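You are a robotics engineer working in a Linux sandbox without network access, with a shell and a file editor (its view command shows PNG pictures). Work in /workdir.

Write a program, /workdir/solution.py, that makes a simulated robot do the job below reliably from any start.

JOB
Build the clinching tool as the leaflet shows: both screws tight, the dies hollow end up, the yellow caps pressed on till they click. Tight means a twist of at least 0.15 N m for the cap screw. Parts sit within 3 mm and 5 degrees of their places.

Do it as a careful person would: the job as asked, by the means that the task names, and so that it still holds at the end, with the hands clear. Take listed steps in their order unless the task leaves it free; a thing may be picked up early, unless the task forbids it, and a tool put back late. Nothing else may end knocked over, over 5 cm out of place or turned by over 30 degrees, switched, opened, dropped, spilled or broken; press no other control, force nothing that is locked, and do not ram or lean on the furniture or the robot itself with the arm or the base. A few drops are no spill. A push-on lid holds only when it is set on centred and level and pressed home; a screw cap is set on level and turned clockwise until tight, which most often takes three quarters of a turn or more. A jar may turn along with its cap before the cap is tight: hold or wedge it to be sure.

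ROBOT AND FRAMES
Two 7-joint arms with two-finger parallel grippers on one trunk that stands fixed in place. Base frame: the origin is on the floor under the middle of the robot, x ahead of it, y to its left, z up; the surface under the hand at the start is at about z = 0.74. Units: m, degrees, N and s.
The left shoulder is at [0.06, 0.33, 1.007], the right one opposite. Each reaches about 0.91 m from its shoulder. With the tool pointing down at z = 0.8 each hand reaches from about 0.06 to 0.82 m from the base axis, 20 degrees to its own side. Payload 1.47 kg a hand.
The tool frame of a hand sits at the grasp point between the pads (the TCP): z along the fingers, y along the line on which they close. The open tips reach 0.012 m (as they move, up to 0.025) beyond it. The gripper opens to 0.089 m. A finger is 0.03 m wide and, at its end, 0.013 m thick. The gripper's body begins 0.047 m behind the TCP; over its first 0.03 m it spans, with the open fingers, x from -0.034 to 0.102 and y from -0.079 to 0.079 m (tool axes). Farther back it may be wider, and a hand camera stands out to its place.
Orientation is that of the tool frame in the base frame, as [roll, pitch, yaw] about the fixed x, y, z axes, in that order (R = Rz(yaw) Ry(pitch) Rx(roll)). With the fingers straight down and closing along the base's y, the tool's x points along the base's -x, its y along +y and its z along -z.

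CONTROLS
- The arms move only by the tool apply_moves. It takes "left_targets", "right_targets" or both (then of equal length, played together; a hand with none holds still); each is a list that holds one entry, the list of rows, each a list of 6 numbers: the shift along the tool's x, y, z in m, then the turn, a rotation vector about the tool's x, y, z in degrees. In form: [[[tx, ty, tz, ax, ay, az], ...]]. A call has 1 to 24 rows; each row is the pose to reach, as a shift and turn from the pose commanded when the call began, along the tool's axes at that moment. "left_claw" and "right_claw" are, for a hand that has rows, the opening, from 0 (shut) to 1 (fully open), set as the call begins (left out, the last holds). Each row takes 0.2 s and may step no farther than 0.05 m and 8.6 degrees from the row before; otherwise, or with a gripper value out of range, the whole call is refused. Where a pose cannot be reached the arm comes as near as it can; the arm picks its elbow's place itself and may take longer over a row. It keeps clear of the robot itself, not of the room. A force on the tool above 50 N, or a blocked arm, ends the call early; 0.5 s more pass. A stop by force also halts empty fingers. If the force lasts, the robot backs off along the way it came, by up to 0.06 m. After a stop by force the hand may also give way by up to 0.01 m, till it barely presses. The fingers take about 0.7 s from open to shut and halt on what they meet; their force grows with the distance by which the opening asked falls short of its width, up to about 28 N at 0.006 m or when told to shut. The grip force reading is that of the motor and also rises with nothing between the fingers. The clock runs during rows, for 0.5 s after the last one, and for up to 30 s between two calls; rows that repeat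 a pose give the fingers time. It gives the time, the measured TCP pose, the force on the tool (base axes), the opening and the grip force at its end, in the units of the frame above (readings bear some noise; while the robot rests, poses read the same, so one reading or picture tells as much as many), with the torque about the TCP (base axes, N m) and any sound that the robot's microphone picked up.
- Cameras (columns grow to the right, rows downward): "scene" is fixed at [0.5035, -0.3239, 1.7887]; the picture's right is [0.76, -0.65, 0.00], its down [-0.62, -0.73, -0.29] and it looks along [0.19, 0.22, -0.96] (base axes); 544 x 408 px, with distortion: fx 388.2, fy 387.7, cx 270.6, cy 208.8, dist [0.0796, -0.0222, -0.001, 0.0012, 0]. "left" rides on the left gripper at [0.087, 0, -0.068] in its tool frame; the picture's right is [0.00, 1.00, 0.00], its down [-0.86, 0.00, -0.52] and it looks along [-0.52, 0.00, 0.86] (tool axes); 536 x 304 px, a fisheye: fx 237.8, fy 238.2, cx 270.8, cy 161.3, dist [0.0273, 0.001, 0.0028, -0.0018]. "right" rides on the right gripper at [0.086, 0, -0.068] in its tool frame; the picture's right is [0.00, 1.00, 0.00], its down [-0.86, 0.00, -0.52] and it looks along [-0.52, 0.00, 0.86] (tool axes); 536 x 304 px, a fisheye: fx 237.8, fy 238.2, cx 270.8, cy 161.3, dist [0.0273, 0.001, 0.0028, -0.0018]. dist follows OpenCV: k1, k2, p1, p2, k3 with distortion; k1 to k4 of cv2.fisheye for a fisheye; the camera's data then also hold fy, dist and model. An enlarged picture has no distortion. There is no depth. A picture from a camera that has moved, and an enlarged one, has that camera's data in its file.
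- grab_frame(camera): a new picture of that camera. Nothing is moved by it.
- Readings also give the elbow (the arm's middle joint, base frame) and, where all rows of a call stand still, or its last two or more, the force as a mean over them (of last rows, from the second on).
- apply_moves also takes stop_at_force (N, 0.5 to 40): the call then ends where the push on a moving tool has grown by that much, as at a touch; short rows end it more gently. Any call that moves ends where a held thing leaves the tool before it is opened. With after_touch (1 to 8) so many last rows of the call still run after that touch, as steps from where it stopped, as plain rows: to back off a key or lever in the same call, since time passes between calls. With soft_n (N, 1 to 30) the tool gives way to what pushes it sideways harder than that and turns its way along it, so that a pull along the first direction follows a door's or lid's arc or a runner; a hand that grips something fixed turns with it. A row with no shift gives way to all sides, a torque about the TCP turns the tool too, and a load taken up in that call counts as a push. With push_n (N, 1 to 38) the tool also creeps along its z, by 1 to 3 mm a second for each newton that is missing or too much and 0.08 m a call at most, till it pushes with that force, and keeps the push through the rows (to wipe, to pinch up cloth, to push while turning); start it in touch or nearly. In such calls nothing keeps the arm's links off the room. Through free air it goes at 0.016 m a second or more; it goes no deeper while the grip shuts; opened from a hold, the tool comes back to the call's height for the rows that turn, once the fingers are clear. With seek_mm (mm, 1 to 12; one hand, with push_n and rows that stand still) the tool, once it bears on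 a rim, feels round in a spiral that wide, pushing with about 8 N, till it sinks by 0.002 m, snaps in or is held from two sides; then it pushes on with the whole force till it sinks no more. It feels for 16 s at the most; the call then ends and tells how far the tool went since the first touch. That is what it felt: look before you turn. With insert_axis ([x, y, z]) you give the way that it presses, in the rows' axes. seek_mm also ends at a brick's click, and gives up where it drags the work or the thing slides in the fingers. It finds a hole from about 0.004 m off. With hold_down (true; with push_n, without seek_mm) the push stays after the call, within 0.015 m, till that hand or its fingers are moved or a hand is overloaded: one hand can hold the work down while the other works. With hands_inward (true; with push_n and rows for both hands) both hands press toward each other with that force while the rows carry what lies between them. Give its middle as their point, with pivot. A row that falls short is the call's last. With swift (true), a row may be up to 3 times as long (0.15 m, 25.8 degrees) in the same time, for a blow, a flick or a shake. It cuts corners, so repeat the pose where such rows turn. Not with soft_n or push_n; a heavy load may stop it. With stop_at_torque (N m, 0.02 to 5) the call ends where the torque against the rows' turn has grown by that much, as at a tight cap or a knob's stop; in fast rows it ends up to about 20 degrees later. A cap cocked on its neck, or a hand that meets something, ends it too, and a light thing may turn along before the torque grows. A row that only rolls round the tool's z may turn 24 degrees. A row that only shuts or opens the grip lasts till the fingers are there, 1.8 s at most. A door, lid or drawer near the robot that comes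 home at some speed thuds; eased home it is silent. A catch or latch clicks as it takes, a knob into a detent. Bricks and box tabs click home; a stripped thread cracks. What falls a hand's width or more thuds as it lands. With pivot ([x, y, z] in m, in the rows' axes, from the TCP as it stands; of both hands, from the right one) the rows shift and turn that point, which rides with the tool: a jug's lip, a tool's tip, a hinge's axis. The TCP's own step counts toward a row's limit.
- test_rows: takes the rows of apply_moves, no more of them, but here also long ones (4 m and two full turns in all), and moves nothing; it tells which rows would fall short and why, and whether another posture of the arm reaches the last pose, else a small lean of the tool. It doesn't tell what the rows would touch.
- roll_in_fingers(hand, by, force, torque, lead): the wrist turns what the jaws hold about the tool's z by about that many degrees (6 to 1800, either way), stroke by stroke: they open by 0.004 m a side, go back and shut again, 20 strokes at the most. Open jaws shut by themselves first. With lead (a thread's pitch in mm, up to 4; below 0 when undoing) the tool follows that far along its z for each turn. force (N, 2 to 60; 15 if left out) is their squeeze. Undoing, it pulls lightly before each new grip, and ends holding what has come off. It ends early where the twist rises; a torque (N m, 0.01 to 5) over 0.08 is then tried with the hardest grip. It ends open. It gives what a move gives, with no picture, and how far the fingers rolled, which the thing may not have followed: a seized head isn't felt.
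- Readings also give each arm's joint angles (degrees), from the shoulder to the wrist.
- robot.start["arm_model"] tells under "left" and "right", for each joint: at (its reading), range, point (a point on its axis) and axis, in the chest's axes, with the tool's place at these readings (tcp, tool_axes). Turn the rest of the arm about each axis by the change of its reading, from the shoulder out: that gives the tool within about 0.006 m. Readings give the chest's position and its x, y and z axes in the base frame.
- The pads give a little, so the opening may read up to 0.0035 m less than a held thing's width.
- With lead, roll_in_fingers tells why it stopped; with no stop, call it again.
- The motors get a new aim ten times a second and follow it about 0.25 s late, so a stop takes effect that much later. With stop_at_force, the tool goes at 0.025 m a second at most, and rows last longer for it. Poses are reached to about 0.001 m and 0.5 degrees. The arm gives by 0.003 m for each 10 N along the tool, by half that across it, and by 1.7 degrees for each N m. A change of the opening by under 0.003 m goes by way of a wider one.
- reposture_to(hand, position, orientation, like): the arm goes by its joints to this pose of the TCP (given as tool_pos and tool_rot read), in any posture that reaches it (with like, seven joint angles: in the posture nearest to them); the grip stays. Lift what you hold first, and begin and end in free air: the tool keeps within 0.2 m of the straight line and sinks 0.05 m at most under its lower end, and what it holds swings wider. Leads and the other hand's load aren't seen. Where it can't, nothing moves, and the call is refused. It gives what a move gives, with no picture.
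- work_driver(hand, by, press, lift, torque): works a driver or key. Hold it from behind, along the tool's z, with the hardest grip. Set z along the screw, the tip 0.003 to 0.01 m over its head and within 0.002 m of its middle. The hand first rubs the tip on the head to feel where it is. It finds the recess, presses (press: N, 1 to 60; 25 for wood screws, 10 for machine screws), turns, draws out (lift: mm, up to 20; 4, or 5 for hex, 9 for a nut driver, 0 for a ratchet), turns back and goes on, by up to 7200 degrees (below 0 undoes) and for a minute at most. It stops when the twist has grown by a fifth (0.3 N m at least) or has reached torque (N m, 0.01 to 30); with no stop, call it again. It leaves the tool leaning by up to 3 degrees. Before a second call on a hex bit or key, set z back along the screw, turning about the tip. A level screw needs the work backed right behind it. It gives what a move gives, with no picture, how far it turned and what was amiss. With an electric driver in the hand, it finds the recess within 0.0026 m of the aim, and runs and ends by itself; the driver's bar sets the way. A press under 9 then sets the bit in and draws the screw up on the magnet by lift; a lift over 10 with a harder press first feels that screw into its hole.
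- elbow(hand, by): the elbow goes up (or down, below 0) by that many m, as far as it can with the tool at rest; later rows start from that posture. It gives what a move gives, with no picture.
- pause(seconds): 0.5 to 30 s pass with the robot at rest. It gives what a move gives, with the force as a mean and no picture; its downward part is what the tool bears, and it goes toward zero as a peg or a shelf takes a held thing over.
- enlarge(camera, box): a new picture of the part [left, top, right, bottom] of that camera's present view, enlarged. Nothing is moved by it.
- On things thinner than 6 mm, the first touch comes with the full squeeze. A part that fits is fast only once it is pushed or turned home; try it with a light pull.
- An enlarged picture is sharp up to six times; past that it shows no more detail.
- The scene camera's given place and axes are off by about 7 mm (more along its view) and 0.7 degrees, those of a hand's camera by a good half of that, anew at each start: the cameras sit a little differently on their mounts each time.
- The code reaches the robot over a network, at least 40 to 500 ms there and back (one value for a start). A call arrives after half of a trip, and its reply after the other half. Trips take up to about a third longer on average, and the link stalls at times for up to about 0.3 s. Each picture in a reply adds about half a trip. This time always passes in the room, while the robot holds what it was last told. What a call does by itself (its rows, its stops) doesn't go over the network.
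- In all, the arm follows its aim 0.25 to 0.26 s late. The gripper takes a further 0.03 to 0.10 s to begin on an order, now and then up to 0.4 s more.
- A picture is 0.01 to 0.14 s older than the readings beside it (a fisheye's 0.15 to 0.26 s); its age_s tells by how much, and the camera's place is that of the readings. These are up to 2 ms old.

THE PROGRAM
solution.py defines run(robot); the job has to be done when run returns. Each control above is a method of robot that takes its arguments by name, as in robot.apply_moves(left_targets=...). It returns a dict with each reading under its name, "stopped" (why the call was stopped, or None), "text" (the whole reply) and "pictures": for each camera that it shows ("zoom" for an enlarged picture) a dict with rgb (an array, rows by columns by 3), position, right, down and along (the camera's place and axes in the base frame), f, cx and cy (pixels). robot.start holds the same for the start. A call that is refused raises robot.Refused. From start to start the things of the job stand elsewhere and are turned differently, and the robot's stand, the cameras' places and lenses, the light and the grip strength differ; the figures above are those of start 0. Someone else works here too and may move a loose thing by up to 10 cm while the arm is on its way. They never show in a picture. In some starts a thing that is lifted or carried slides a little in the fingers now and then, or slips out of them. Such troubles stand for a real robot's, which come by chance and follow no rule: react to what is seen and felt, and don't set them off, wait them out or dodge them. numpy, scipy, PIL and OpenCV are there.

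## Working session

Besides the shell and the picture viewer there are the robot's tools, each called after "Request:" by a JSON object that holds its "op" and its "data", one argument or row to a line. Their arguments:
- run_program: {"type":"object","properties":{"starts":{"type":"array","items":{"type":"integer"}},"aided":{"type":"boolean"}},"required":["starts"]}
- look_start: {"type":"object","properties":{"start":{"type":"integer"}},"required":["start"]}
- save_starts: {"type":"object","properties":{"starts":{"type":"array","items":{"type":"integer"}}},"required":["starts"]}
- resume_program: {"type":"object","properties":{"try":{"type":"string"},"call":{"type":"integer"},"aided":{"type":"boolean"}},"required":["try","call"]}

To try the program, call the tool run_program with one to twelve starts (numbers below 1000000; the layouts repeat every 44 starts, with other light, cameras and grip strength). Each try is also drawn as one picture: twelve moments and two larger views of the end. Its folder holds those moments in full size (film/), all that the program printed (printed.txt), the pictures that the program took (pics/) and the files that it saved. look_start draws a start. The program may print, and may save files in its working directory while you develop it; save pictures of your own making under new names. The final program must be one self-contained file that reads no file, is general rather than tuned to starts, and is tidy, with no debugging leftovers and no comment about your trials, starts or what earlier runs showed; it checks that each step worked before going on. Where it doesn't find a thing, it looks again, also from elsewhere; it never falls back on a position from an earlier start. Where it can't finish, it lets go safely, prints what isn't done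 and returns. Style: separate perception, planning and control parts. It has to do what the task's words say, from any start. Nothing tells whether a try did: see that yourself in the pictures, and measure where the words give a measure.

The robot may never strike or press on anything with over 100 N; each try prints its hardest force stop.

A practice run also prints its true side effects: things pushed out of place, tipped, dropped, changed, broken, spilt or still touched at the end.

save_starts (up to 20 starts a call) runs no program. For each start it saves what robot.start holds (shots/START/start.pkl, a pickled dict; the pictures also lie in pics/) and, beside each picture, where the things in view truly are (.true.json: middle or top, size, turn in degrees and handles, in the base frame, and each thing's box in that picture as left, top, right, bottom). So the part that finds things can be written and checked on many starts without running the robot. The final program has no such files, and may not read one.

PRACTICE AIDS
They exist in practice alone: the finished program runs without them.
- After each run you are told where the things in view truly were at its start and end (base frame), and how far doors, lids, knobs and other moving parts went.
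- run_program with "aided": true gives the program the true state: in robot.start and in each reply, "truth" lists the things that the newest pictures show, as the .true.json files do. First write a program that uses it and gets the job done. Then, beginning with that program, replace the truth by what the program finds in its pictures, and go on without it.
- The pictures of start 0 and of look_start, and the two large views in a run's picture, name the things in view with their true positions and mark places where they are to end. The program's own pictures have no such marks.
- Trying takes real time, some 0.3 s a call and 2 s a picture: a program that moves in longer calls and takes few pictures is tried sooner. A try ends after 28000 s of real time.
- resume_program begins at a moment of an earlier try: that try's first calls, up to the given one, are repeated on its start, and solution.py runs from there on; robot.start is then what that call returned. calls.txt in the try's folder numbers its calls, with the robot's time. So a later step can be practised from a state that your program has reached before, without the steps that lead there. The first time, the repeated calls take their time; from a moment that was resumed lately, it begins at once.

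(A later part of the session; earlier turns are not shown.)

```bash
cd /workdir; cat src/e_*.py
```

```text
# ======================================================================================
# Planning: where a hand can go, how it takes hold of a thing, and from where it looks
# ======================================================================================

JAW_PLAY = 0.006            # between an open pad and the thing
STAND_OFF = 0.055           # from here the hand has a last look before it takes a thing
HEADROOM = 0.02
MOST_LEAN, MOST_SPIN = 56, 140


class Relief:
    """The heights of the bench and its things on a grid. What is above it can be lowered straight to there."""

    CELL, CORNER, SIZE = 0.002, np.array([0.0, -1.0]), np.array([700, 1000])

    def __init__(self, things):
        self.things = things
        self.height = np.full(self.SIZE, TABLE_HEIGHT, np.float32)
        self._widened = {}
        for thing in things:
            low, high = self._cells(thing.hull.min(0) - self.CELL), self._cells(thing.hull.max(0) + self.CELL) + 1
            window = self.height[low[0]:high[0], low[1]:high[1]]
            plan = (np.indices(window.shape).reshape(2, -1).T + low) * self.CELL + self.CORNER
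            back = inverse(thing.pose)
            floor, sky = mapped(back, np.c_[plan, np.zeros(len(plan))]), mapped(back, thing.centre + 1000 * UP)
            for solid in thing.kind.shape.solids:
                enter, leave = solid.crossing(floor, sky, -0.0002)
                np.maximum(window, np.where(leave > enter, leave * (1000 + thing.centre[2]), 0).reshape(window.shape), out=window)

    def _cells(self, points):
        return np.clip((points[..., :2] - self.CORNER) / self.CELL + 0.5, 0, self.SIZE - 1).astype(np.int32)

    def lift(self, points, margin):
        """By how much each set of points must rise to clear all that is within a margin beside it."""
        if margin not in self._widened:
            size = 2 * round(margin / self.CELL) + 1
            self._widened[margin] = cv2.dilate(self.height, cv2.getStructuringElement(cv2.MORPH_ELLIPSE, (size, size)))
        cells = self._cells(points)
        return np.max(self._widened[margin][cells[..., 0], cells[..., 1]] - points[..., 2], -1)

    def free_radius(self, spots):
        cells = self._cells(spots)
        distance = cv2.distanceTransform(np.uint8(self.height < TABLE_HEIGHT + 0.001), cv2.DIST_L2, 5)
        return distance[cells[..., 0], cells[..., 1]] * self.CELL


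@lru_cache(maxsize=None)
def probes(width):
    """Points on a gripper that is open for a width: on its pads, on its knuckles and on the rest."""
    gap = min(width + 2 * JAW_PLAY, FULL_GAP)
    boxes = gripper(gap)
    pads = np.concatenate([box.creases(0.004)[:, 0] for box in boxes[:2]])
    pads = pads[pads[:, 2] > fingertip(gap) - 0.025] + (fingertip(width) - fingertip(gap)) * UP
    knuckles, body = (np.concatenate([part(spacing)[:, 0] for box in group for part in (box.creases, box.skin)])
                      for group, spacing in ((boxes[:4], 0.012), (boxes[4:], 0.024)))
    return pads, knuckles[knuckles[:, 2] < fingertip(gap) - 0.02], body


class Reach:
    """What one arm can reach with its elbow up."""

    def __init__(self, shoulder):
        self.shoulder = shoulder
        self.refused = []           # poses of the tool that the robot said it would fall short of

    def wrist(self, tools):
        """Where the wrist joint is, and how far the hand is spun from pointing its camera outward."""
        along = z_axis(tools)
        back = origin(tools) - 0.247 * along
        outward = unit((back - self.shoulder) * [1, 1, 0])
        outward = unit(outward - along * np.sum(outward * along, -1, keepdims=True))
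        return back - 0.076 * outward, heading(np.einsum("...i,...ij->...j", outward, axes(tools)))

    def strain(self, tools, rise=0.0):
        """How awkward poses are, also when raised somewhat; infinite where they are out of reach."""
        wrist, spin = self.wrist(tools)
        lean = angle(z_axis(tools), -UP)
        spans = np.stack([np.linalg.norm(wrist + up * UP - self.shoulder, axis=-1) for up in (0, rise)])
        near, far = spans.min(0), spans.max(0)
        cost = (lean / 30) ** 2 + 0.4 * (spin / 100) ** 2 + (np.maximum(far - 0.59, 0) + np.maximum(0.2 - near, 0)) / 0.04
        possible = (lean < MOST_LEAN) & (abs(spin) < MOST_SPIN) & (near > 0.115) & (far < 0.634)
        for pose in self.refused:
            alike = np.einsum("...ij,ij->...", axes(tools), axes(pose)) > 1 + 2 * np.cos(np.radians(25))
            possible &= ~alike | (np.linalg.norm(origin(tools) - origin(pose), axis=-1) > 0.1)
        return np.where(possible, cost, np.inf)

    def bulk(self, tools, width):
        """Points on the gripper's body and under the wrist."""
        housing = np.concatenate([0.055 * circle(0.055, 0.025) - 0.03 * UP, 0.03 * circle(0.03, 0.025) - 0.06 * UP])
        return np.concatenate([mapped(tools, probes(width)[2]), self.wrist(tools)[0][..., None, :] + housing], -2)

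    def course(self, start, end):
        """Poses on an arc round the shoulder, a row apart, that keep the hand's spin within its range."""
        def polar(tool):
            offset = origin(tool) - self.shoulder
            local = axes(turn("z", -heading(offset)) @ tool)
            lean = swing(-UP, local[:, 2])
            return np.r_[heading(offset), np.hypot(*offset[:2]), tool[2, 3], heading(rotation(-lean) @ local[:, 0]), lean]

        def poses(count):
            values = np.linspace(polar(start), polar(end), count + 1)
            local = frame(values[:, 1:3] @ [[1, 0, 0], [0, 0, 1]], rotation(values[:, 4:])) @ turn("z", values[:, 3])
            return shifted(turn("z", values[:, 0]) @ local @ turn("x", 180), self.shoulder * [1, 1, 0])

        fine = poses(40)
        return poses(max(1, int(np.ceil(40 * rows_needed(fine[:-1], fine[1:]).max()))))

    def flight(self, relief, start, end, width, load=None):
        """A course that keeps above everything. The load is a cloud of points in the tool's axes."""
        poses = self.course(start, end)
        points = [self.bulk(poses, width)] + [mapped(poses, part) for part in (*probes(width)[:2], load) if part is not None]
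        points = np.concatenate(points, 1)
        lifts = relief.lift(points, 0.026)
        for thing in relief.things:
            if thing.loose:     # it may have been moved since it was seen
                near = np.linalg.norm((points - thing.centre)[..., :2], axis=-1) < 0.1 + thing.kind.shape.radius / 2
                lifts = np.maximum(lifts, np.max(np.where(near, thing.hull[:, 2].max() - points[..., 2] - 0.01, -1), 1))
        needed = poses[:, 2, 3] + np.maximum(lifts + HEADROOM, 0)
        poses[:, 2, 3] = np.minimum(np.maximum.accumulate(needed), np.maximum.accumulate(needed[::-1])[::-1])
        return np.concatenate([poses, end[None]])


def rows_needed(start, end, stride=0.042, sweep=7.6):
    turned = np.linalg.norm(rotation_vector(axes(inverse(start) @ end)), axis=-1)
    return np.maximum(np.linalg.norm(origin(end) - origin(start), axis=-1) / stride, turned / sweep)


SIGHT = unit(np.array([-0.37, 0.0, 0.93]))      # the middle of the camera's view past the open fingers


def viewpoints(reach, relief, start, point, distance, direction=-UP, spin=None):
    """Poses for a look at a point, roughly along a direction, with their costs; the best first."""
    spins, tilts, ranges = (a.ravel() for a in np.meshgrid(np.arange(-120, 121, 20), np.arange(-40, 56, 8), [1, 1.2, 1.45]))
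    tools = turn("z", heading(point - reach.shoulder) + spins) @ turn("x", 180) @ turn("y", tilts)
    sight = axes(tools) @ SIGHT
    tools = shifted(tools, point - distance * ranges[:, None] * sight - axes(tools) @ CAMERA_PLACE)
    points = np.concatenate([reach.bulk(tools, FULL_GAP), mapped(tools, probes(FULL_GAP)[0])], 1)
    cost = 0.5 * reach.strain(tools) + angle(sight, direction) / 12 + 4 * (ranges - 1)
    cost += rows_needed(start, tools) / 25 if spin is None else abs(spins - spin) / 25
    cost[relief.lift(points, 0.026) > -HEADROOM] = np.inf
    return [(cost[i], tools[i]) for i in np.argsort(cost) if np.isfinite(cost[i])]


@dataclass
class Grasps:
    """Ways to hold a kind of thing, one per row."""
    tools: np.ndarray           # the tool's pose in the thing's axes
    widths: np.ndarray
    bearings: np.ndarray        # how long a stretch of it lies well within the pads
    levers: np.ndarray          # from the middle of that stretch to the centre of gravity, in the tool's axes

    def __getitem__(self, index):
        return Grasps(self.tools[index], self.widths[index], self.bearings[index], self.levers[index])


@lru_cache(maxsize=None)
def grasps_of(kind):
    found = []
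    cloud = kind.shape.cloud[::len(kind.shape.cloud) // 500 + 1].astype(np.float32)
    for hold in kind.holds:
        tip, length = fingertip(hold.width), hold.top - hold.bottom
        heights = hold.bottom + length * ticks(length, max(0.004, length / 7))
        pitch, height, across, depth = (a.ravel() for a in np.meshgrid(
            np.arange(-170, 181, 10), heights, [-0.011, -0.005, 0, 0.005, 0.011], [0.003, 0.006, 0.0095]))
        tools = frame(np.outer(height, UP)) @ turn("y", pitch) @ turn("x", 180) @ frame(np.c_[-across, 0 * across, depth - tip])
        line = mapped(inverse(tools), np.outer(hold.bottom + length * ticks(length, 0.001), UP))
        within = np.minimum(PAD_WIDTH / 2 - abs(line[..., 0]), PAD_LENGTH / 2 - abs(line[..., 2] - tip + PAD_LENGTH / 2))
        share = np.clip(within / 0.004, 0, 1)
        bearings = share.mean(1) * length * (2 if hold.flat else 1)
        middles = np.sum(share[..., None] * line, 1) / share.sum(1, keepdims=True)
        for base in hold.frames:
            back = inverse(base @ tools)
            x, y, z = np.moveaxis(mapped(back.astype(np.float32), cloud), -1, 0)
            fouled = ((abs(y) > hold.width / 2 + 0.001) & (abs(x) < PAD_WIDTH / 2 + 0.003) & (z < tip + 0.003)) | (z < -0.038)
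            keep = ~fouled.any(1) & (bearings > 0.0024)
            levers = mapped(back, kind.balance * UP) - middles
            found.append([(base @ tools)[keep], np.full(keep.sum(), hold.width), bearings[keep], levers[keep]])
    return Grasps(*map(np.concatenate, zip(*found)))


def twins(kind, pose):
    """The poses in which a thing looks the same and that differ for a hand."""
    if kind.period:
        return pose @ turn("z", np.arange(0, 360, kind.period))
    if abs(z_axis(pose)[2]) > 0.9:
        return pose @ turn("z", np.arange(0, 360, 30))
    return pose @ turn("z", heading(axes(pose).T @ UP) + np.array([0, 180]))


def grasp_costs(reach, relief, kind, grasps, poses, rise, slack=0.0):
    """The cost of each grasp (rows) on a thing in each of some poses (columns); infinite where it won't do."""
    tools = poses @ grasps.tools[:, None]
    cost = reach.strain(tools, rise)
    torque = kind.weight * abs(np.einsum("gi,gpi->gp", np.cross(grasps.levers, [0, 1, 0]), tools[..., 2, :3]))
    cost += (torque / (6 * grasps.bearings[:, None])) ** 2 + 2 * tools[..., 2, 1] ** 2
    for width in np.unique(grasps.widths):
        pads, knuckles, _ = probes(width)
        live = np.nonzero(np.isfinite(cost) & (grasps.widths == width)[:, None])
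        lift = relief.lift(mapped(tools[live].astype(np.float32), pads.astype(np.float32)), 0.002)
        cost[live] += np.where(lift < slack - 0.0012, 400 * np.maximum(lift + 0.004, 0), np.inf)
        live = np.nonzero(np.isfinite(cost) & (grasps.widths == width)[:, None])
        for chunk in zip(*(np.array_split(index, len(index) // 1000 + 1) for index in live)):
            placed = tools[chunk].astype(np.float32)
            fingers, bulk = mapped(placed, knuckles.astype(np.float32)), reach.bulk(placed, width)
            tight = np.maximum(relief.lift(fingers, 0.004), relief.lift(bulk, 0.012)) > slack - 0.004
            close = np.maximum(relief.lift(fingers, 0.012), relief.lift(bulk, 0.026)) > -0.01
            cost[chunk] += np.where(tight, np.inf, 1.0 * close)
    return cost


def holding_costs(grasps):
    """Firm grasps with the thing on the tool's axis cost least."""
    return 0.012 / np.minimum(grasps.bearings, 0.03) + 25 * abs(origin(inverse(grasps.tools))[:, 0] * z_axis(grasps.tools)[:, 2] ** 8)


def tilt(pose):
    return angle(z_axis(pose), UP)


def staging_poses(reaches, relief, outline, thing):
    """Poses on free spots of the bench in which a thing may be set down."""
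    x, y = np.meshgrid(np.arange(0.25, 0.9, 0.02), np.arange(-0.7, 0.7, 0.02))
    spots = np.c_[x.ravel(), y.ravel(), np.zeros(x.size)]
    room = np.minimum(relief.free_radius(spots), inside(outline, spots) - 0.02) - thing.kind.shape.radius
    spots, room = spots[room > 0.015], room[room > 0.015]
    if not len(spots):
        return
    distances = np.stack([np.linalg.norm((spots - reach.shoulder)[:, :2], axis=1) for reach in reaches])
    stretch = (np.maximum(abs(distances - 0.5) - 0.08, 0) / 0.07) ** 2
    crowding = 40 * np.maximum(0.1 - room, 0)
    errand = 2 * np.linalg.norm((spots - thing.centre)[:, :2], axis=1)
    for index in sorted({np.argmin(crowding + stretch.sum(0)), np.argmin(crowding + errand + stretch.min(0))}):
        for roll in thing.kind.stages:
            yaws = np.arange(0, 360 if roll else thing.kind.period or 1, 45)
            yield from shifted(resting(thing.kind, roll, yaws, TABLE_HEIGHT), spots[index])


@dataclass
class Move:
    """A pick and a place by one arm."""
    cost: float
    arm: int = 0
    grasp: Grasps = None
    pick: np.ndarray = None     # the tool's pose
    goal: np.ndarray = None     # the thing's pose at the end
    seated: bool = False        # the goal is its seat, not a stop on the way


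def plan_move(reaches, bench, thing, seat=None, slack=0.0):
    """The next move that takes a thing toward a seat or, without one, out of the way."""
    kind, grasps, relief = thing.kind, grasps_of(thing.kind), Relief(bench.others(thing))

    def end(pose, slack=0.0):
        poses = twins(kind, pose)
        costs = np.stack([grasp_costs(reach, relief, kind, grasps, poses, 0.06, slack) for reach in reaches])
        return costs.min(2), poses[costs.argmin(2)]

    def cheapest(first, last, seated):
        costs = first[0] + last[0] + holding_costs(grasps)
        best = np.unravel_index(costs.argmin(), costs.shape)
        grasp = grasps[best[1]]
        return Move(costs[best], best[0], grasp, first[1][best] @ grasp.tools, last[1][best], seated)

    here, there = end(thing.pose), None if seat is None else end(seat, slack)
    moves = [cheapest(here, there, True) if there else Move(np.inf)]
    if moves[0].cost > 6 and np.isfinite(here[0]).any():
        for pose in staging_poses(reaches, relief, bench.outline, thing):
            stage = end(pose)
            onward = cheapest(stage, there, True).cost if there else tilt(pose) / 30
            if tilt(pose) < tilt(thing.pose) - 20:
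                onward = min(onward, 30 + tilt(pose))
            moves.append(cheapest(here, stage, False))
            moves[-1].cost += onward + 3
    return min(moves, key=lambda move: move.cost)


def plan_setting_down(reach, bench, thing, grasp):
    """Poses in which a thing that is held can be set down, the best first."""
    relief = Relief(bench.others(thing))
    poses = [twin for pose in staging_poses([reach], relief, bench.outline, thing) for twin in twins(thing.kind, pose)]
    costs = grasp_costs(reach, relief, thing.kind, grasp, np.reshape(poses, (-1, 4, 4)), 0.06)[0]
    return [poses[i] for i in np.argsort(costs) if np.isfinite(costs[i])]


STROKE_STEP = 20


def stroke_costs(reach, relief, grasps, head, least=4):
    """The key's poses round a screw head, clockwise, and the costs (grasp, first pose, length) of strokes."""
    poses = frame(head) @ turn("z", -np.arange(0, 360, STROKE_STEP))
    single = grasp_costs(reach, relief, KEY, grasps, poses, 0.03)
    worst = np.maximum.accumulate(np.stack([np.roll(single, -k, 1) for k in range(13)], -1), -1)
    worst[..., :least] = np.inf
    return poses, worst - 0.15 * np.arange(13)


def plan_key(reaches, bench, key, heads):
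    """The arm and the grip on the key's handle with which it can be turned in each of the heads."""
    grasps, relief = grasps_of(KEY), Relief(bench.others(key))
    grasps, poses = grasps[grasps.widths == KEY.holds[0].width], twins(KEY, key.pose)
    costs = np.stack([grasp_costs(reach, relief, KEY, grasps, poses, 0.07) + holding_costs(grasps)[:, None]
                      + sum(stroke_costs(reach, relief, grasps, head)[1].min((1, 2)) for head in heads)[:, None]
                      for reach in reaches])
    arm, grasp, twin = np.unravel_index(costs.argmin(), costs.shape)
    return Move(costs.min(), arm, grasps[grasp], poses[twin] @ grasps.tools[grasp], poses[twin], True)


def aligned(thing, goal):
    """The goal, for a round thing spun so that it takes the least turning to get there."""
    if thing.kind.period:
        return goal
    return frame(origin(goal), rotation(swing(z_axis(thing.pose), z_axis(goal))) @ axes(thing.pose))


def aligned_twin(thing, goal):
    """Of a goal and its twin, the one that is turned most like the thing."""
    return min(twins(thing.kind, goal), key=lambda twin: angle(twin[:3, 0], thing.pose[:3, 0]))


def way_in(tool):
    """The direction in which an open hand comes down on a thing: downward, but along the pads."""
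    return unit(tool[:3, 1] * tool[2, 1] - UP)


def stand_off(tool):
    return shifted(tool, -STAND_OFF * way_in(tool))


def jaw_gap(grasp):
    return grasp.widths + 2 * JAW_PLAY
```

```bash
cd /workdir; cat src/f_*.py src/g_*.py
```

```text
# ======================================================================================
# Control
# ======================================================================================

class Trouble(Exception):
    """Something did not work out. The step may be tried again."""


class Missing(Exception):
    """A thing that the job needs is nowhere to be seen."""


class Blocked(Trouble):
    def __init__(self, thing):
        super().__init__(f"no hand can get at the {thing.kind.name}")


class Lost(Trouble):
    """A thing is no longer where it was known to be."""

    def __init__(self, thing, how):
        super().__init__(f"the {thing.kind.name} {how}")
        self.thing = thing


class Arm:
    """One arm. Every move is given from the measured pose, so that errors don't add up."""

    def __init__(self, robot, side, readings):
        self.robot, self.side, self.readings = robot, side, readings
        self.outward = 1 if side == "left" else -1
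        self.reach = Reach(np.add(readings["chest position"], readings["arm_model"][side]["point"][0]))
        self.camera, self.lens = Camera(), readings["pictures"][side]
        self.eye = frame(CAMERA_PLACE, axes(self.tool).T @ np.stack([self.lens[k] for k in ("right", "down", "along")], 1))
        self.load = None            # the thing held
        self.grip = None            # its pose in the tool's axes
        self.grasp = None
        self.sounds = ""

    @property
    def tool(self):
        turned = Rotation.from_euler("xyz", self.readings[self.side + "_tool_rot"], degrees=True)
        return frame(self.readings[self.side + "_tool_pos"], turned.as_matrix())

    @property
    def gap(self):
        return self.readings[self.side + "_finger_gap"]

    @property
    def force(self):
        return np.array(self.readings.get(self.side + "_mean force", self.readings[self.side + "_wrist_force"]))

    @property
    def torque(self):
        return np.array(self.readings[self.side + "_ft_torque"])

    def _act(self, control, **arguments):
        """Runs a control that moves the arm. Returns why it was stopped, if it was."""
        try:
            reply = getattr(self.robot, control)(**arguments)
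        except self.robot.Refused as refusal:
            raise Trouble(f"the robot refused a move ({refusal})") from None
        self.readings.clear()
        self.readings.update(reply)
        self.sounds += str(reply.get("heard", ""))
        if self.load:
            self.load.pose = self.tool @ self.grip
            if "left the tool" in (reply["stopped"] or "") or self.gap < self.grasp.widths - 0.0055:
                thing, self.load = self.load, None
                raise Lost(thing, "has slipped out of the fingers")
        return reply["stopped"]

    def _play(self, rows, gap=None, **options):
        if gap is not None:
            options[self.side + "_claw"] = float(min(gap / FULL_GAP, 1))
        return self._act("apply_moves", **{self.side + "_targets": [np.round(rows, 6).tolist()]}, **options)

    @staticmethod
    def _rows(start, poses):
        steps = inverse(start) @ np.array(poses)
        return np.c_[origin(steps), rotation_vector(axes(steps))]

    def follow(self, poses, stride=0.048, sweep=8.4, rest=0, **options):
        """Goes through poses in straight lines, then rests for some rows. Returns why it was stopped, if it was."""
        path = [self.tool]
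        for pose in poses:
            count = max(1, int(np.ceil(rows_needed(path[-1], pose, stride, sweep))))
            rows = np.outer(np.arange(1, count + 1) / count, self._rows(path[-1], [pose]))
            path += list(path[-1] @ frame(rows[:, :3], rotation(rows[:, 3:])))
        path += path[-1:] * rest
        for first in range(0, len(path) - 1, 21):
            stopped = self._play(self._rows(path[first], path[first + 1:first + 22]), **options)
            if stopped:
                return stopped
        return None

    def go(self, *poses, **options):
        """Goes through free air."""
        stopped = self.follow(poses, **options)
        if stopped:
            raise Trouble(f"the {self.side} arm was stopped ({stopped})")
        if rows_needed(self.tool, poses[-1], 0.009, 2.5) > 1:
            self.reach.refused.append(poses[-1])
            raise Trouble(f"the {self.side} arm fell short")

    def flight(self, relief, target, start=None):
        start = self.tool if start is None else start
        if self.load:
            return self.reach.flight(relief, start, target, self.grasp.widths, mapped(self.grip, self.load.kind.shape.cloud))
        return self.reach.flight(relief, start, target, FULL_GAP)

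    def fly(self, relief, target, **options):
        """Goes up, across and down, with a pause in each corner."""
        path = self.flight(relief, target)
        self.go(path[0], *path[:-1], *path[-2:], rest=2, **options)

    def trim(self, target, tolerance=0.0006):
        """Takes out what friction in the joints leaves of the way."""
        for _ in range(4):
            error = self._rows(self.tool, [target])
            miss = origin(target) - origin(self.tool)
            if np.linalg.norm(miss * [1, 1, 0.5]) < tolerance and np.linalg.norm(error[0, 3:]) < 0.5:
                break
            self._play(np.repeat(0.75 * error, 2, 0))

    def touch(self, target, force, stride=0.002):
        """Goes slowly toward a pose until something pushes back. True if something did."""
        return bool(self.follow([target], stride, rest=2, stop_at_force=force))

    def feel(self, force):
        """Presses straight down and feels round for the hole that the load bears beside."""
        self._play(np.zeros((3, 6)), push_n=force, seek_mm=3, insert_axis=(-self.tool[2, :3]).tolist())

    def ease(self, upward=True):
        """Gives way to the force on the tool and to the torque about the vertical."""
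        twist = np.r_[self.force * [0.00015, 0.00015, 0.0003 * upward], 0, 0, 1.7 * self.torque[2]]
        self.follow([twisted(self.tool, twist, origin(self.tool))], rest=2)

    def screw(self, degrees, step, point, lead=0.0, rest=0, **options):
        """Turns the tool clockwise about the vertical through a point, and lowers it like a screw."""
        count, down = int(np.ceil(abs(degrees) / step)), -self.tool[2, :3]
        shares = np.minimum(np.arange(1, count + rest + 1) / count, 1)
        rows = np.outer(shares, np.r_[down * lead * degrees / 360, down * degrees])
        return self._play(rows, pivot=mapped(inverse(self.tool), point).tolist(), **options)

    def roll(self, degrees, lead=0.0, **options):
        """Turns the tool about its own z, and advances it like a screw."""
        count = int(np.ceil(abs(degrees) / 23))
        return self._play(np.outer(np.arange(1, count + 1) / count, [0, 0, lead * degrees / 360, 0, 0, degrees]), **options)

    def set_gap(self, gap):
        self._play(np.zeros((3, 6)), gap)

    def can_follow(self, *paths):
        """Whether the arm would get to all the poses of some paths, taken in turn."""
        poses = np.concatenate([path[np.unique(np.linspace(len(path) - 1, 0, 24 // len(paths)).round().astype(int))]
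                                for path in paths])
        try:
            reply = self.robot.test_rows(**{self.side + "_targets": [self._rows(self.tool, poses).tolist()]})
        except self.robot.Refused:
            return False
        return self.side + " hand would fall short" not in reply

    def reposture(self, tool):
        """Goes by its joints to a pose high over the bench, and there has its elbow up and its wrist unwound."""
        azimuth = heading(origin(tool) - self.reach.shoulder)
        self._act("reposture_to", hand=self.side, position=origin(tool).tolist(),
                  orientation=Rotation.from_matrix(axes(tool)).as_euler("xyz", degrees=True).tolist(),
                  like=[float(-self.outward * azimuth), -15, 0, 115, 0, 80, 0])

    def raise_elbow(self):
        aside = unit(np.cross(UP, origin(self.tool) - self.reach.shoulder))
        if abs((self.readings[self.side + "_elbow"] - self.reach.shoulder) @ aside) > 0.07:
            self._act("elbow", hand=self.side, by=0.2)

    def look(self, points=None, margin=10):
        """An enlarged picture of what is round some points, or of nearly all that the camera sees."""
        size, middle = np.array(self.lens["rgb"].shape[1::-1]), np.array([self.lens["cx"], self.lens["cy"]])
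        half = np.array([200, size[1] / 2])
        if points is not None:
            seen = mapped(inverse(self.tool @ self.eye), points)
            pixels = middle + unit(seen[:, :2]) * self.lens["f"] * np.radians(angle(seen, UP))[:, None]
            middle = (pixels.min(0) + pixels.max(0)) / 2
            half = np.minimum(half, max(np.ptp(pixels, axis=0).max() / 2 + margin, 80))
        middle = np.clip(middle, half, size - half)
        reply = self.robot.enlarge(camera=self.side, box=np.r_[middle - half, middle + half].round().astype(int).tolist())
        return View(reply["pictures"]["zoom"], self.camera, self.tool, self.gap)


def ring(point, radius):
    return point + radius * circle(radius, 1)


class Eyes:
    """Moves the empty hands about to look at the bench."""

    def __init__(self, arms):
        self.arms, self.bench, self.base = arms, None, None
        self.active, self.last_seen = None, {}

    @staticmethod
    def pose_of(arm, x, y, z, yaw, lean):
        return frame((x, arm.outward * y, z)) @ turn("z", arm.outward * yaw) @ turn("x", 180) @ turn("y", lean)

    def park(self, arm):
        home = self.pose_of(arm, 0.38, 0.55, 1.1, 34, 5)
        if rows_needed(arm.tool, home) > 1:
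            arm.fly(Relief(self.bench.things if self.bench else []), home, gap=FULL_GAP)
            arm.reposture(home)

    def use(self, arm):
        """Takes the other arm out of this one's way."""
        for other in self.arms:
            if other is not arm:
                self.park(other)
        self.active = arm
        arm.raise_elbow()

    def view(self, points, distance, direction=-UP, arms=None, spin=None):
        """A list with a picture of some points, or an empty one if no camera can get there."""
        relief, point = Relief(self.bench.things), (points.min(0) + points.max(0)) / 2
        for _ in range(5):
            options = [(cost + (arm is not self.active), arm, tool) for arm in arms or self.arms
                       for cost, tool in viewpoints(arm.reach, relief, arm.tool, point, distance, direction, spin)[:1]]
            if not options:
                break
            _, arm, tool = min(options, key=lambda option: option[0])
            self.use(arm)
            if arm.can_follow(arm.flight(relief, tool)):
                arm.fly(relief, tool, gap=FULL_GAP)
                return [arm.look(points)]
            arm.reach.refused.append(tool)
        return []

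    def views_round(self, points, distance, count=2, first=90):
        """Pictures of some points from several sides."""
        sides = first + np.arange(count) * 360 / count
        return [view for side in sides for view in self.view(points, distance, mapped(turn("z", side), [0.42, 0, -1]))]

    def sweep(self, xs, ys, arms=None):
        """Overlapping pictures from above."""
        views = []
        for column, y in enumerate(ys):
            for x in xs[::-1 if column % 2 else 1]:
                views += self.view(ring(np.array([x, y, TABLE_HEIGHT]), 0.215), 0.44, arms=arms)
        return views

    def find_base(self):
        """The first look, from high up: the bench, the leaflet and the base."""
        for arm in self.arms:
            arm.go(shifted(arm.tool, max(1.11 - arm.tool[2, 3], 0) * UP), gap=FULL_GAP)
        for arm in self.arms:
            arm.reposture(self.pose_of(arm, 0.42, 0.42, 1.14, 14, 10))
        views = []
        for stance in (0.48, 0.17, 1.16, -20, 40), (0.5, 0.3, 1.18, -35, 30), (0.46, 0.2, 1.2, -10, 15):
            for arm in self.arms:
                arm.go(self.pose_of(arm, *stance), rest=2)
                views.append(arm.look())
            self.bench = Bench(table_outline(views))
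            leaflet = self.bench.discover(LEAFLET, views)
            self.base = self.bench.discover(BASE, views)
            if leaflet and self.base:
                return views
        raise Trouble("the base and the leaflet were not found")

    def take_stock(self):
        """Finds everything, and learns on the base how the cameras sit."""
        overview = self.find_base()
        x, y, _ = self.base.centre
        close, survey = [], []
        for arm in self.arms:
            for spin, slant in (-100, 0.4), (-30, 0), (30, 0.4), (100, 0):
                direction = slant * unit((self.base.centre - arm.reach.shoulder) * [1, 1, 0]) - UP
                close += self.view(self.base.hull, 0.28, direction, [arm], spin)
            survey += self.sweep([x - 0.07, x + 0.17], y + 0.06 + arm.outward * np.array([0.09, 0.27, 0.45]), [arm])
        if any(sum(view.camera is arm.camera for view in close) < 2 for arm in self.arms):
            raise Trouble("the base could not be seen well enough")
        showing = [view for view in close + survey if view.contains(view.project(self.base.centre))]
        calibrate(self.base, showing, [], [(24, 16, 10, 6, 3, 2), (10, 6, 3, 2), (3, 2, 2)])
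        self.bench.track(self.bench.all(LEAFLET)[0], overview)
        self.bench.complete(close + survey)
        calibrate(self.base, showing, self.bench.others(self.base), [(3, 2, 2)] * 2)

    def inspect(self, thing):
        """Looks at a doubtful thing closely from three sides, and finds its pose anew."""
        radius = thing.kind.shape.radius
        views = self.views_round(ring(thing.centre, radius + 0.015), 0.17 + radius, 3)
        if not views:
            thing.doubtful = False
            return
        self.bench.things.remove(thing)
        seen = self.bench.discover(thing.kind, views)
        if seen:
            seen.doubtful = False
        else:
            self.last_seen[thing.kind] = thing.centre

    def forget(self, thing):
        self.bench.things.remove(thing)
        self.last_seen[thing.kind] = np.r_[thing.centre[:2], TABLE_HEIGHT]

    def searches(self, kind):
        """Sets of pictures, first of where a thing of a kind was last seen and then of the whole bench."""
        if kind in self.last_seen:
            near = self.last_seen.pop(kind)
            yield self.views_round(ring(near, 0.15), 0.32, 3)
            yield self.views_round(ring(near, 0.25), 0.42, 4, 45)
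        low, high = self.bench.outline.min(0), self.bench.outline.max(0)
        for shift in 0.1, 0.2:
            yield self.sweep(np.arange(low[0] + shift, min(high[0], 0.95), 0.2), np.arange(low[1] + shift, high[1], 0.2))

    def find(self, kind):
        """All the things of a kind, each seen well. Searches for those that are missing."""
        searches = self.searches(kind)
        for _ in range(12):
            doubtful = [thing for thing in self.bench.all(kind) if thing.doubtful and thing.loose]
            if doubtful:
                self.inspect(doubtful[0])
            elif len(self.bench.all(kind)) == kind.count:
                return self.bench.all(kind)
            elif (views := next(searches, None)) is None:
                break
            else:
                self.bench.review(views)
                self.bench.complete(views, [kind])
        raise Missing(f"a {kind.name} could not be found")
```

```bash
cd /workdir; cat src/h_*.py src/i_*.py src/j_*.py
```

```text
class Hands:
    """Picks things up and puts them down."""

    HOVER = 0.015

    def __init__(self, eyes):
        self.eyes, self.arms, self.bench = eyes, eyes.arms, eyes.bench

    def relief(self, *without):
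        return Relief(self.bench.others(*without))

    def vetted(self, thing, plan):
        """The plan's move, planned again until the robot says that it reaches all of it."""
        for _ in range(8):
            move = plan()
            if not np.isfinite(move.cost):
                break
            arm, relief, place = self.arms[move.arm], self.relief(thing), move.goal @ move.grasp.tools
            self.eyes.use(arm)
            reaching = np.concatenate([arm.flight(relief, stand_off(move.pick)), [move.pick]])
            load = mapped(inverse(move.grasp.tools), thing.kind.shape.cloud)
            if not arm.can_follow(reaching):
                arm.reach.refused.append(move.pick)
            elif not arm.can_follow(reaching, arm.reach.flight(relief, move.pick, place, move.grasp.widths, load)):
                arm.reach.refused.append(place)
            else:
                return move
        raise Blocked(thing)

    def take(self, thing, plan):
        """Picks a thing up as a plan says, after a last look at it. Returns the move."""
        for _ in range(3):
            move = self.vetted(thing, plan)
            arm, planned = self.arms[move.arm], Thing(thing.kind, move.pick @ inverse(move.grasp.tools))
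            arm.fly(self.relief(), stand_off(move.pick), gap=jaw_gap(move.grasp))
            thing.pose = planned.pose
            if not self.bench.track(thing, [arm.look(thing.hull, 25)]):
                raise Lost(thing, "is not where it was")
            thing.pose = aligned(planned, thing.pose)
            if rows_needed(planned.pose, thing.pose, 0.005, 8) < 1:
                self.grab(arm, thing, move.grasp)
                return move
        raise Lost(thing, "does not keep its place")

    def grab(self, arm, thing, grasp):
        pick = thing.pose @ grasp.tools
        above = shifted(pick, -0.035 * way_in(pick))
        arm.go(above, rest=1)
        arm.trim(above, 0.0012)
        if not arm.touch(pick, 5, 0.005) or rows_needed(arm.tool, pick, 0.0015, 2) < 1:
            arm.trim(pick, 0.0009)
            arm.set_gap(0)
        if not -0.004 < arm.gap - grasp.widths < 0.0015:
            arm.set_gap(jaw_gap(grasp))
            arm.go(stand_off(pick))
            raise Lost(thing, "could not be gripped")
        slack = mapped(inverse(arm.tool), origin(pick)) * [1, 0, 1]     # the pads have centred it
        arm.load, arm.grasp, arm.grip = thing, grasp, shifted(inverse(grasp.tools), slack)
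        self.lift_clear(arm)

    def lift_clear(self, arm):
        """Lifts the load slowly out of whatever is round it."""
        cloud = mapped(arm.load.pose, arm.load.kind.shape.cloud)
        clear = shifted(arm.tool, (max(self.relief(arm.load).lift(cloud, 0.004), 0) + 0.012) * UP)
        for _ in range(3):
            if not arm.touch(shifted(arm.tool, (clear[2, 3] - arm.tool[2, 3]) * UP), 14, 0.005):
                return
            arm.ease(upward=False)
        raise Trouble(f"the {arm.load.kind.name} is caught on something")

    def bring(self, arm, goal, rise):
        """Carries the load to some way over a goal and sees there how it sits in the fingers.
        Returns the tool's pose that puts it at the goal."""
        thing, relief = arm.load, self.relief(arm.load)
        arm.fly(relief, shifted(goal, (rise + self.HOVER) * UP) @ inverse(arm.grip), stride=0.035)
        for _ in range(3):
            expected = thing.pose
            fit_in_hand(thing, arm.look(thing.hull, 20), relief.things)
            arm.grip, goal = inverse(arm.tool) @ thing.pose, aligned(thing, goal)
            if rows_needed(expected, thing.pose, 0.003, 3) < 1:
                break
            arm.go(shifted(goal, (rise + self.HOVER) * UP) @ inverse(arm.grip), rest=2, stride=0.01, sweep=4)
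        home = goal @ inverse(arm.grip)
        arm.go(shifted(home, (rise + 0.004) * UP), rest=1, stride=0.005)
        arm.trim(shifted(home, (rise + 0.004) * UP))
        return home

    def let_go(self, arm):
        """Opens the hand without a jerk and draws it back."""
        arm.ease()
        arm.load = None
        arm.set_gap(jaw_gap(arm.grasp))
        arm.go(stand_off(arm.tool), stride=0.015, rest=2)

    def set_down(self, arm, goal):
        """Puts the load on the bench."""
        thing, home = arm.load, self.bring(arm, goal, 0.002)
        arm.touch(shifted(home, -0.01 * UP), 3)
        self.let_go(arm)
        thing.pose = rested(thing, TABLE_HEIGHT)
        if not self.bench.track(thing, [arm.look(thing.hull, 25)]):
            raise Lost(thing, "did not stay where it was put")

    def lower(self, arm, height, force):
        """Lowers the tool to a height for as long as that force gets it on. Returns how far short it stays."""
        def press(force):
            arm.touch(shifted(arm.tool, (height - 0.003 - arm.tool[2, 3]) * UP), force, 0.003)
            return arm.tool[2, 3] - height

        short = press(4)
        for _ in range(5):
            arm.ease(upward=False)
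            before, short = short, press(force)
            if short < 0.001 or short > before - 0.0007:
                break
        return short

    def insert(self, arm, goal, step):
        """Puts the load in its seat and lets it go."""
        for attempt in range(3):
            home = self.bring(arm, goal, step.entry)
            pads, knuckles, _ = probes(arm.grasp.widths)
            early = np.clip(self.relief(arm.load).lift(mapped(home, np.r_[pads, knuckles]), 0.002) + 0.004, 0, step.slack)
            leeway, arm.sounds = (step.entry - early) / 2, ""
            short = self.lower(arm, home[2, 3] + early, step.push)
            if short > leeway and attempt:
                arm.feel(4)
                short = self.lower(arm, home[2, 3] + early, step.push)
            if short < leeway and (not step.clicks or self.click(arm)):
                return self.let_go(arm)
            self.lift_clear(arm)
        raise Trouble(f"the {step.kind.name} does not go in")

    @staticmethod
    def click(arm):
        """Presses the load on until it clicks. If nothing is heard, a light pull tells whether it is fast."""
        for force in 20, 30:
            if "snap" not in arm.sounds:
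                arm.touch(shifted(arm.tool, -0.015 * UP), force)
        return "snap" in arm.sounds or arm.touch(shifted(arm.tool, 0.006 * UP), 4)

    def put_aside(self, arm):
        """Sets the load down on a free spot, wherever the present grip allows."""
        thing, relief = arm.load, self.relief(arm.load)
        self.lift_clear(arm)
        grasp = Grasps(inverse(arm.grip), arm.grasp.widths, arm.grasp.bearings, arm.grasp.levers)
        for pose in plan_setting_down(arm.reach, self.bench, thing, grasp[None])[:6]:
            if arm.can_follow(arm.flight(relief, pose @ grasp.tools)):
                return self.set_down(arm, pose)
        raise Trouble(f"there is no place for the {thing.kind.name}")

    def put_down_here(self, arm):
        thing = arm.load
        arm.touch(shifted(arm.tool, (TABLE_HEIGHT - 0.005 - thing.hull[:, 2].min()) * UP), 3 + thing.kind.weight, 0.004)
        self.let_go(arm)
        thing.doubtful = True


class Screwing:
    """Runs the screws down with the fingers and tightens them with the key."""

    TIGHT = 0.33        # N m; a good margin over what is asked

    def __init__(self, hands):
        self.hands, self.eyes, self.arms = hands, hands.eyes, hands.arms

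    def run_down(self, screw, block_top):
        """Spins a screw in until its head bears. What is left, the key takes up."""
        width, swing_back = SCREW.holds[0].width, 120
        place = np.r_[screw.pose[:2, 3], block_top + 0.004 + fingertip(width)]

        def start(arm):
            return frame(place) @ turn("z", heading(place - arm.reach.shoulder) + swing_back) @ turn("x", 180)

        arm = min(self.arms, key=lambda arm: arm.reach.strain(start(arm), 0.04) + (arm is not self.eyes.active))
        self.eyes.use(arm)
        above = shifted(start(arm), 0.02 * UP)
        if not arm.can_follow(arm.flight(self.hands.relief(), above)):
            return
        arm.fly(self.hands.relief(), above, gap=width + 0.008)
        arm.trim(above, 0.0012)
        if arm.touch(start(arm), 5, 0.004):
            raise Trouble("the fingers do not get round the screw's head")
        turned = 0
        for _ in range(11):
            arm.trim(start(arm), 0.0008)
            arm.set_gap(0)
            if abs(arm.gap - width) > 0.004:
                break
            stopped = arm.roll(2 * swing_back, THREAD_PITCH, stop_at_torque=0.1)
            stroke = (heading(start(arm)[:3, 0]) - heading(arm.tool[:3, 0]) + 20) % 360 - 20
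            turned += stroke
            arm.set_gap(width + 0.008)
            if stopped and turned > 0.7 * 360 * THREAD_DEPTH / THREAD_PITCH:
                break
            arm.roll(-stroke, THREAD_PITCH)
        arm.set_gap(width + 0.008)
        arm.go(shifted(arm.tool, 0.04 * UP), stride=0.015, rest=2)
        seen = self.eyes.bench.find_on_seat(SCREW, screw.pose, [arm.look(screw.hull, 20)], screw)
        if seen:
            screw.pose = shifted(screw.pose, (seen.pose[2, 3] - screw.pose[2, 3]) * UP)

    def stroke(self, arm, screw):
        """Sets the key on a screw and turns it. True if that made the screw tight."""
        key, head = arm.load, mapped(screw.pose, SCREW_LENGTH * UP)
        grasp = Grasps(inverse(arm.grip), arm.grasp.widths, arm.grasp.bearings, arm.grasp.levers)
        poses, costs = stroke_costs(arm.reach, self.hands.relief(key), grasp[None], head)
        _, first, length = np.unravel_index(costs.argmin(), costs.shape)
        if not np.isfinite(costs.min()):
            raise Trouble("the key cannot be turned in this grip")
        home = self.hands.bring(arm, poses[first], 0)
        arm.touch(shifted(home, -0.009 * UP), 3, 0.001)
        left, stopped = length * STROKE_STEP, None
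        while left > 0 and not stopped:
            stopped = arm.screw(min(left, 80), 4, origin(key.pose), rest=2, push_n=6, stop_at_torque=0.12)
            left -= 80
        for _ in range(14 if stopped else 0):
            if arm.torque[2] > self.TIGHT:
                break
            arm.screw(2, 1, origin(key.pose), rest=3)
        torque, tip = arm.torque[2], key.pose[2, 3]
        arm.screw(-12 * max(torque, 0) - 1, 3, origin(key.pose), rest=2)
        arm.touch(shifted(arm.tool, self.hands.HOVER * UP), 14, 0.003)
        return torque > self.TIGHT and tip < head[2] + 0.001

    def tighten(self, arm, screw):
        if not any(self.stroke(arm, screw) for _ in range(12)):
            raise Trouble("a screw does not come tight")


class Job:
    """The leaflet's steps in their order, each checked before the next."""

    def __init__(self, robot):
        readings = dict(robot.start)
        self.arms = [Arm(robot, side, readings) for side in ("left", "right")]
        self.reaches = [arm.reach for arm in self.arms]
        self.eyes = Eyes(self.arms)
        self.bench = self.hands = self.screwing = None
        self.key_seat, self.tight = None, []
        self.tasks = [("find the parts", self.take_stock)]
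        for step in STEPS:
            self.tasks += [(f"fit {step.kind.name} {n + 1} of {len(step.xs)}", partial(self.fit, step, x))
                           for n, x in enumerate(step.xs)]
            if step.kind is SCREW:
                self.tasks += [("run the screws down", self.run_screws_down), ("tighten the screws", self.tighten_screws),
                               ("put the key back", self.return_key)]
        self.tasks.append(("check the finished tool", self.check))

    def do(self):
        while self.tasks:
            name, task = self.tasks[0]
            for tries_left in range(11, -1, -1):
                try:
                    task()
                    break
                except Trouble as trouble:
                    print(f"Trying to {name}: {trouble}.")
                    self.recover(trouble)
                    if not tries_left:
                        raise
            self.tasks.pop(0)
            for reach in self.reaches:
                reach.refused.clear()

    def recover(self, trouble):
        """Empties the hands and notes what a mishap has changed."""
        if isinstance(trouble, Lost):
            self.eyes.forget(trouble.thing)
        for arm in self.arms:
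            for way in self.put_away, self.hands and self.hands.put_down_here:
                try:
                    if arm.load:
                        way(arm)
                except Lost as loss:
                    self.eyes.forget(loss.thing)
                except Trouble as further:
                    print(f"Putting a thing down: {further}.")

    def put_away(self, arm):
        if arm.load.kind is KEY:
            self.hands.lift_clear(arm)
            self.hands.insert(arm, self.key_seat, KEY_RETURN)
        else:
            self.hands.put_aside(arm)

    def withdraw(self):
        for arm in self.arms:
            try:
                self.eyes.park(arm)
            except Trouble as trouble:
                print(f"Withdrawing: {trouble}.")

    def take_stock(self):
        self.eyes.take_stock()
        self.bench, self.hands = self.eyes.bench, Hands(self.eyes)
        self.screwing = Screwing(self.hands)

    def seat(self, step, x):
        """Screws and dies go by the block as it was seen to lie, all else by the base."""
        base = self.eyes.base.pose
        if step.kind in (SCREW, DIE):
            base = frame(np.r_[self.bench.all(BLOCK)[0].pose[:2, 3], base[2, 3]], axes(base))
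        return base @ frame((x, 0, step.height))

    def move_away(self, thing):
        move = self.hands.take(thing, partial(plan_move, self.reaches, self.bench, thing))
        self.hands.set_down(self.arms[move.arm], move.goal)

    def clear_base(self, kind):
        """Takes off the base whatever lies over it, but for the kind that is to be fitted next."""
        for thing in list(self.bench.things):
            cloud = mapped(inverse(self.eyes.base.pose) @ thing.pose, thing.kind.shape.cloud)
            over = np.all(abs(cloud[:, :2]) < BASE_SLAB.half[:2] - 0.003, 1) & (cloud[:, 2] > BASE_TOP - 0.003)
            if thing.loose and thing.kind is not kind and over.any():
                self.move_away(thing)

    def fetch(self, kind, seat, slack):
        """Takes up a part in a grip in which it can be put in a seat, if need be by way of other grips."""
        for _ in range(6):
            parts = [thing for thing in self.eyes.find(kind) if thing.loose]
            part = min(parts, key=lambda part: np.linalg.norm(part.centre - origin(seat)))
            try:
                move = self.hands.take(part, partial(plan_move, self.reaches, self.bench, part, seat, slack))
            except Blocked:
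                self.unblock(part)
                continue
            if move.seated:
                return self.arms[move.arm], move.goal
            self.hands.set_down(self.arms[move.arm], move.goal)
        raise Trouble(f"no good grip on the {kind.name} was found")

    def unblock(self, part):
        """Moves away the nearest loose thing that can be moved."""
        def distance(thing):
            return np.linalg.norm(thing.hull[:, None, :2] - part.hull[:, :2], axis=-1).min()

        for reach in self.reaches:
            reach.refused.clear()
        for thing in sorted(self.bench.others(part), key=distance):
            if thing.loose and thing.kind is not KEY and distance(thing) < 0.1:
                try:
                    return self.move_away(thing)
                except Blocked:
                    pass
        part.doubtful = True
        raise Blocked(part)

    def is_home(self, seen, seat):
        off = mapped(inverse(seat), origin(seen.pose))
        return np.hypot(*off[:2]) < 0.0012 and abs(off[2]) < 0.002 and tilt(seen.pose) < 3

    def fit(self, step, x):
        seat = self.seat(step, x)
        self.clear_base(step.kind)
        arm, goal = self.fetch(step.kind, seat, step.slack)
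        part = arm.load
        self.hands.insert(arm, goal, step)
        seen = self.bench.find_on_seat(step.kind, seat, [arm.look(part.hull, 20)], part)
        if not seen or not self.is_home(seen, seat):
            views = self.eyes.views_round(ring(part.centre, step.kind.shape.radius + 0.01), 0.2, 3)
            seen = self.bench.find_on_seat(step.kind, seat, views, part)
        if not seen:
            raise Lost(part, "is not in its seat")
        part.pose = seen.pose
        if not self.is_home(seen, seat):
            raise Trouble(f"the {step.kind.name} is not home")
        part.pose, part.fitted = frame(np.r_[seen.pose[:2, 3], seat[2, 3]], axes(seat)), True

    def run_screws_down(self):
        for screw in self.bench.all(SCREW):
            self.screwing.run_down(screw, self.eyes.base.pose[2, 3] + BLOCK_TOP)

    def holder_seat(self, key):
        """The key's pose in its holder, turned as it is now if it is there."""
        holder = self.eyes.find(HOLDER)[0]
        return frame(mapped(holder.pose, KEY_RETURN.height * UP)) @ turn("z", heading(key.pose[:3, 0]))

    def tighten_screws(self):
        key = self.eyes.find(KEY)[0]
        self.key_seat = self.holder_seat(key) if self.key_seat is None else self.key_seat
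        self.return_key()
        screws = [screw for screw in self.bench.all(SCREW) if screw not in self.tight]
        heads = [mapped(screw.pose, SCREW_LENGTH * UP) for screw in screws]
        key = self.eyes.find(KEY)[0]
        move = self.hands.take(key, partial(plan_key, self.reaches, self.bench, key, heads))
        self.key_seat = aligned_twin(key, self.key_seat)
        for screw in screws:
            self.screwing.tighten(self.arms[move.arm], screw)
            self.tight.append(screw)

    def return_key(self):
        """Makes sure that the key stands in its holder."""
        for arm in self.arms:
            if arm.load:
                self.hands.insert(arm, self.key_seat, KEY_RETURN)
                key = self.bench.all(KEY)[0]
                key.pose = self.key_seat
                if not self.bench.track(key, [arm.look(key.hull)]):
                    raise Lost(key, "is not in its holder")
        key = self.eyes.find(KEY)[0]
        if np.linalg.norm(key.centre - mapped(self.key_seat, KEY.shape.centre)) > 0.008:
            self.key_seat = self.fetch(KEY, self.key_seat, KEY_RETURN.slack)[1]
            self.return_key()

    def check(self):
        views = self.eyes.views_round(self.eyes.base.hull + 0.03 * UP, 0.3, 4, 45)
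        for thing in self.bench.things:
            if thing.fitted and support(thing, views, self.bench.others(thing))[1]:
                seen = self.bench.find_on_seat(thing.kind, thing.pose, views, thing)
                if not seen or rows_needed(seen.pose, thing.pose, 0.003, 5) > 1:
                    print(f"In the last pictures a {thing.kind.name} is not clearly in its place.")


def run(robot):
    job = Job(robot)
    try:
        job.do()
        print("The clinching tool is built.")
    except (Trouble, Missing) as trouble:
        print(f"Stopped: {trouble}. Not done: {', '.join(name for name, _ in job.tasks)}.")
    finally:
        job.withdraw()
```

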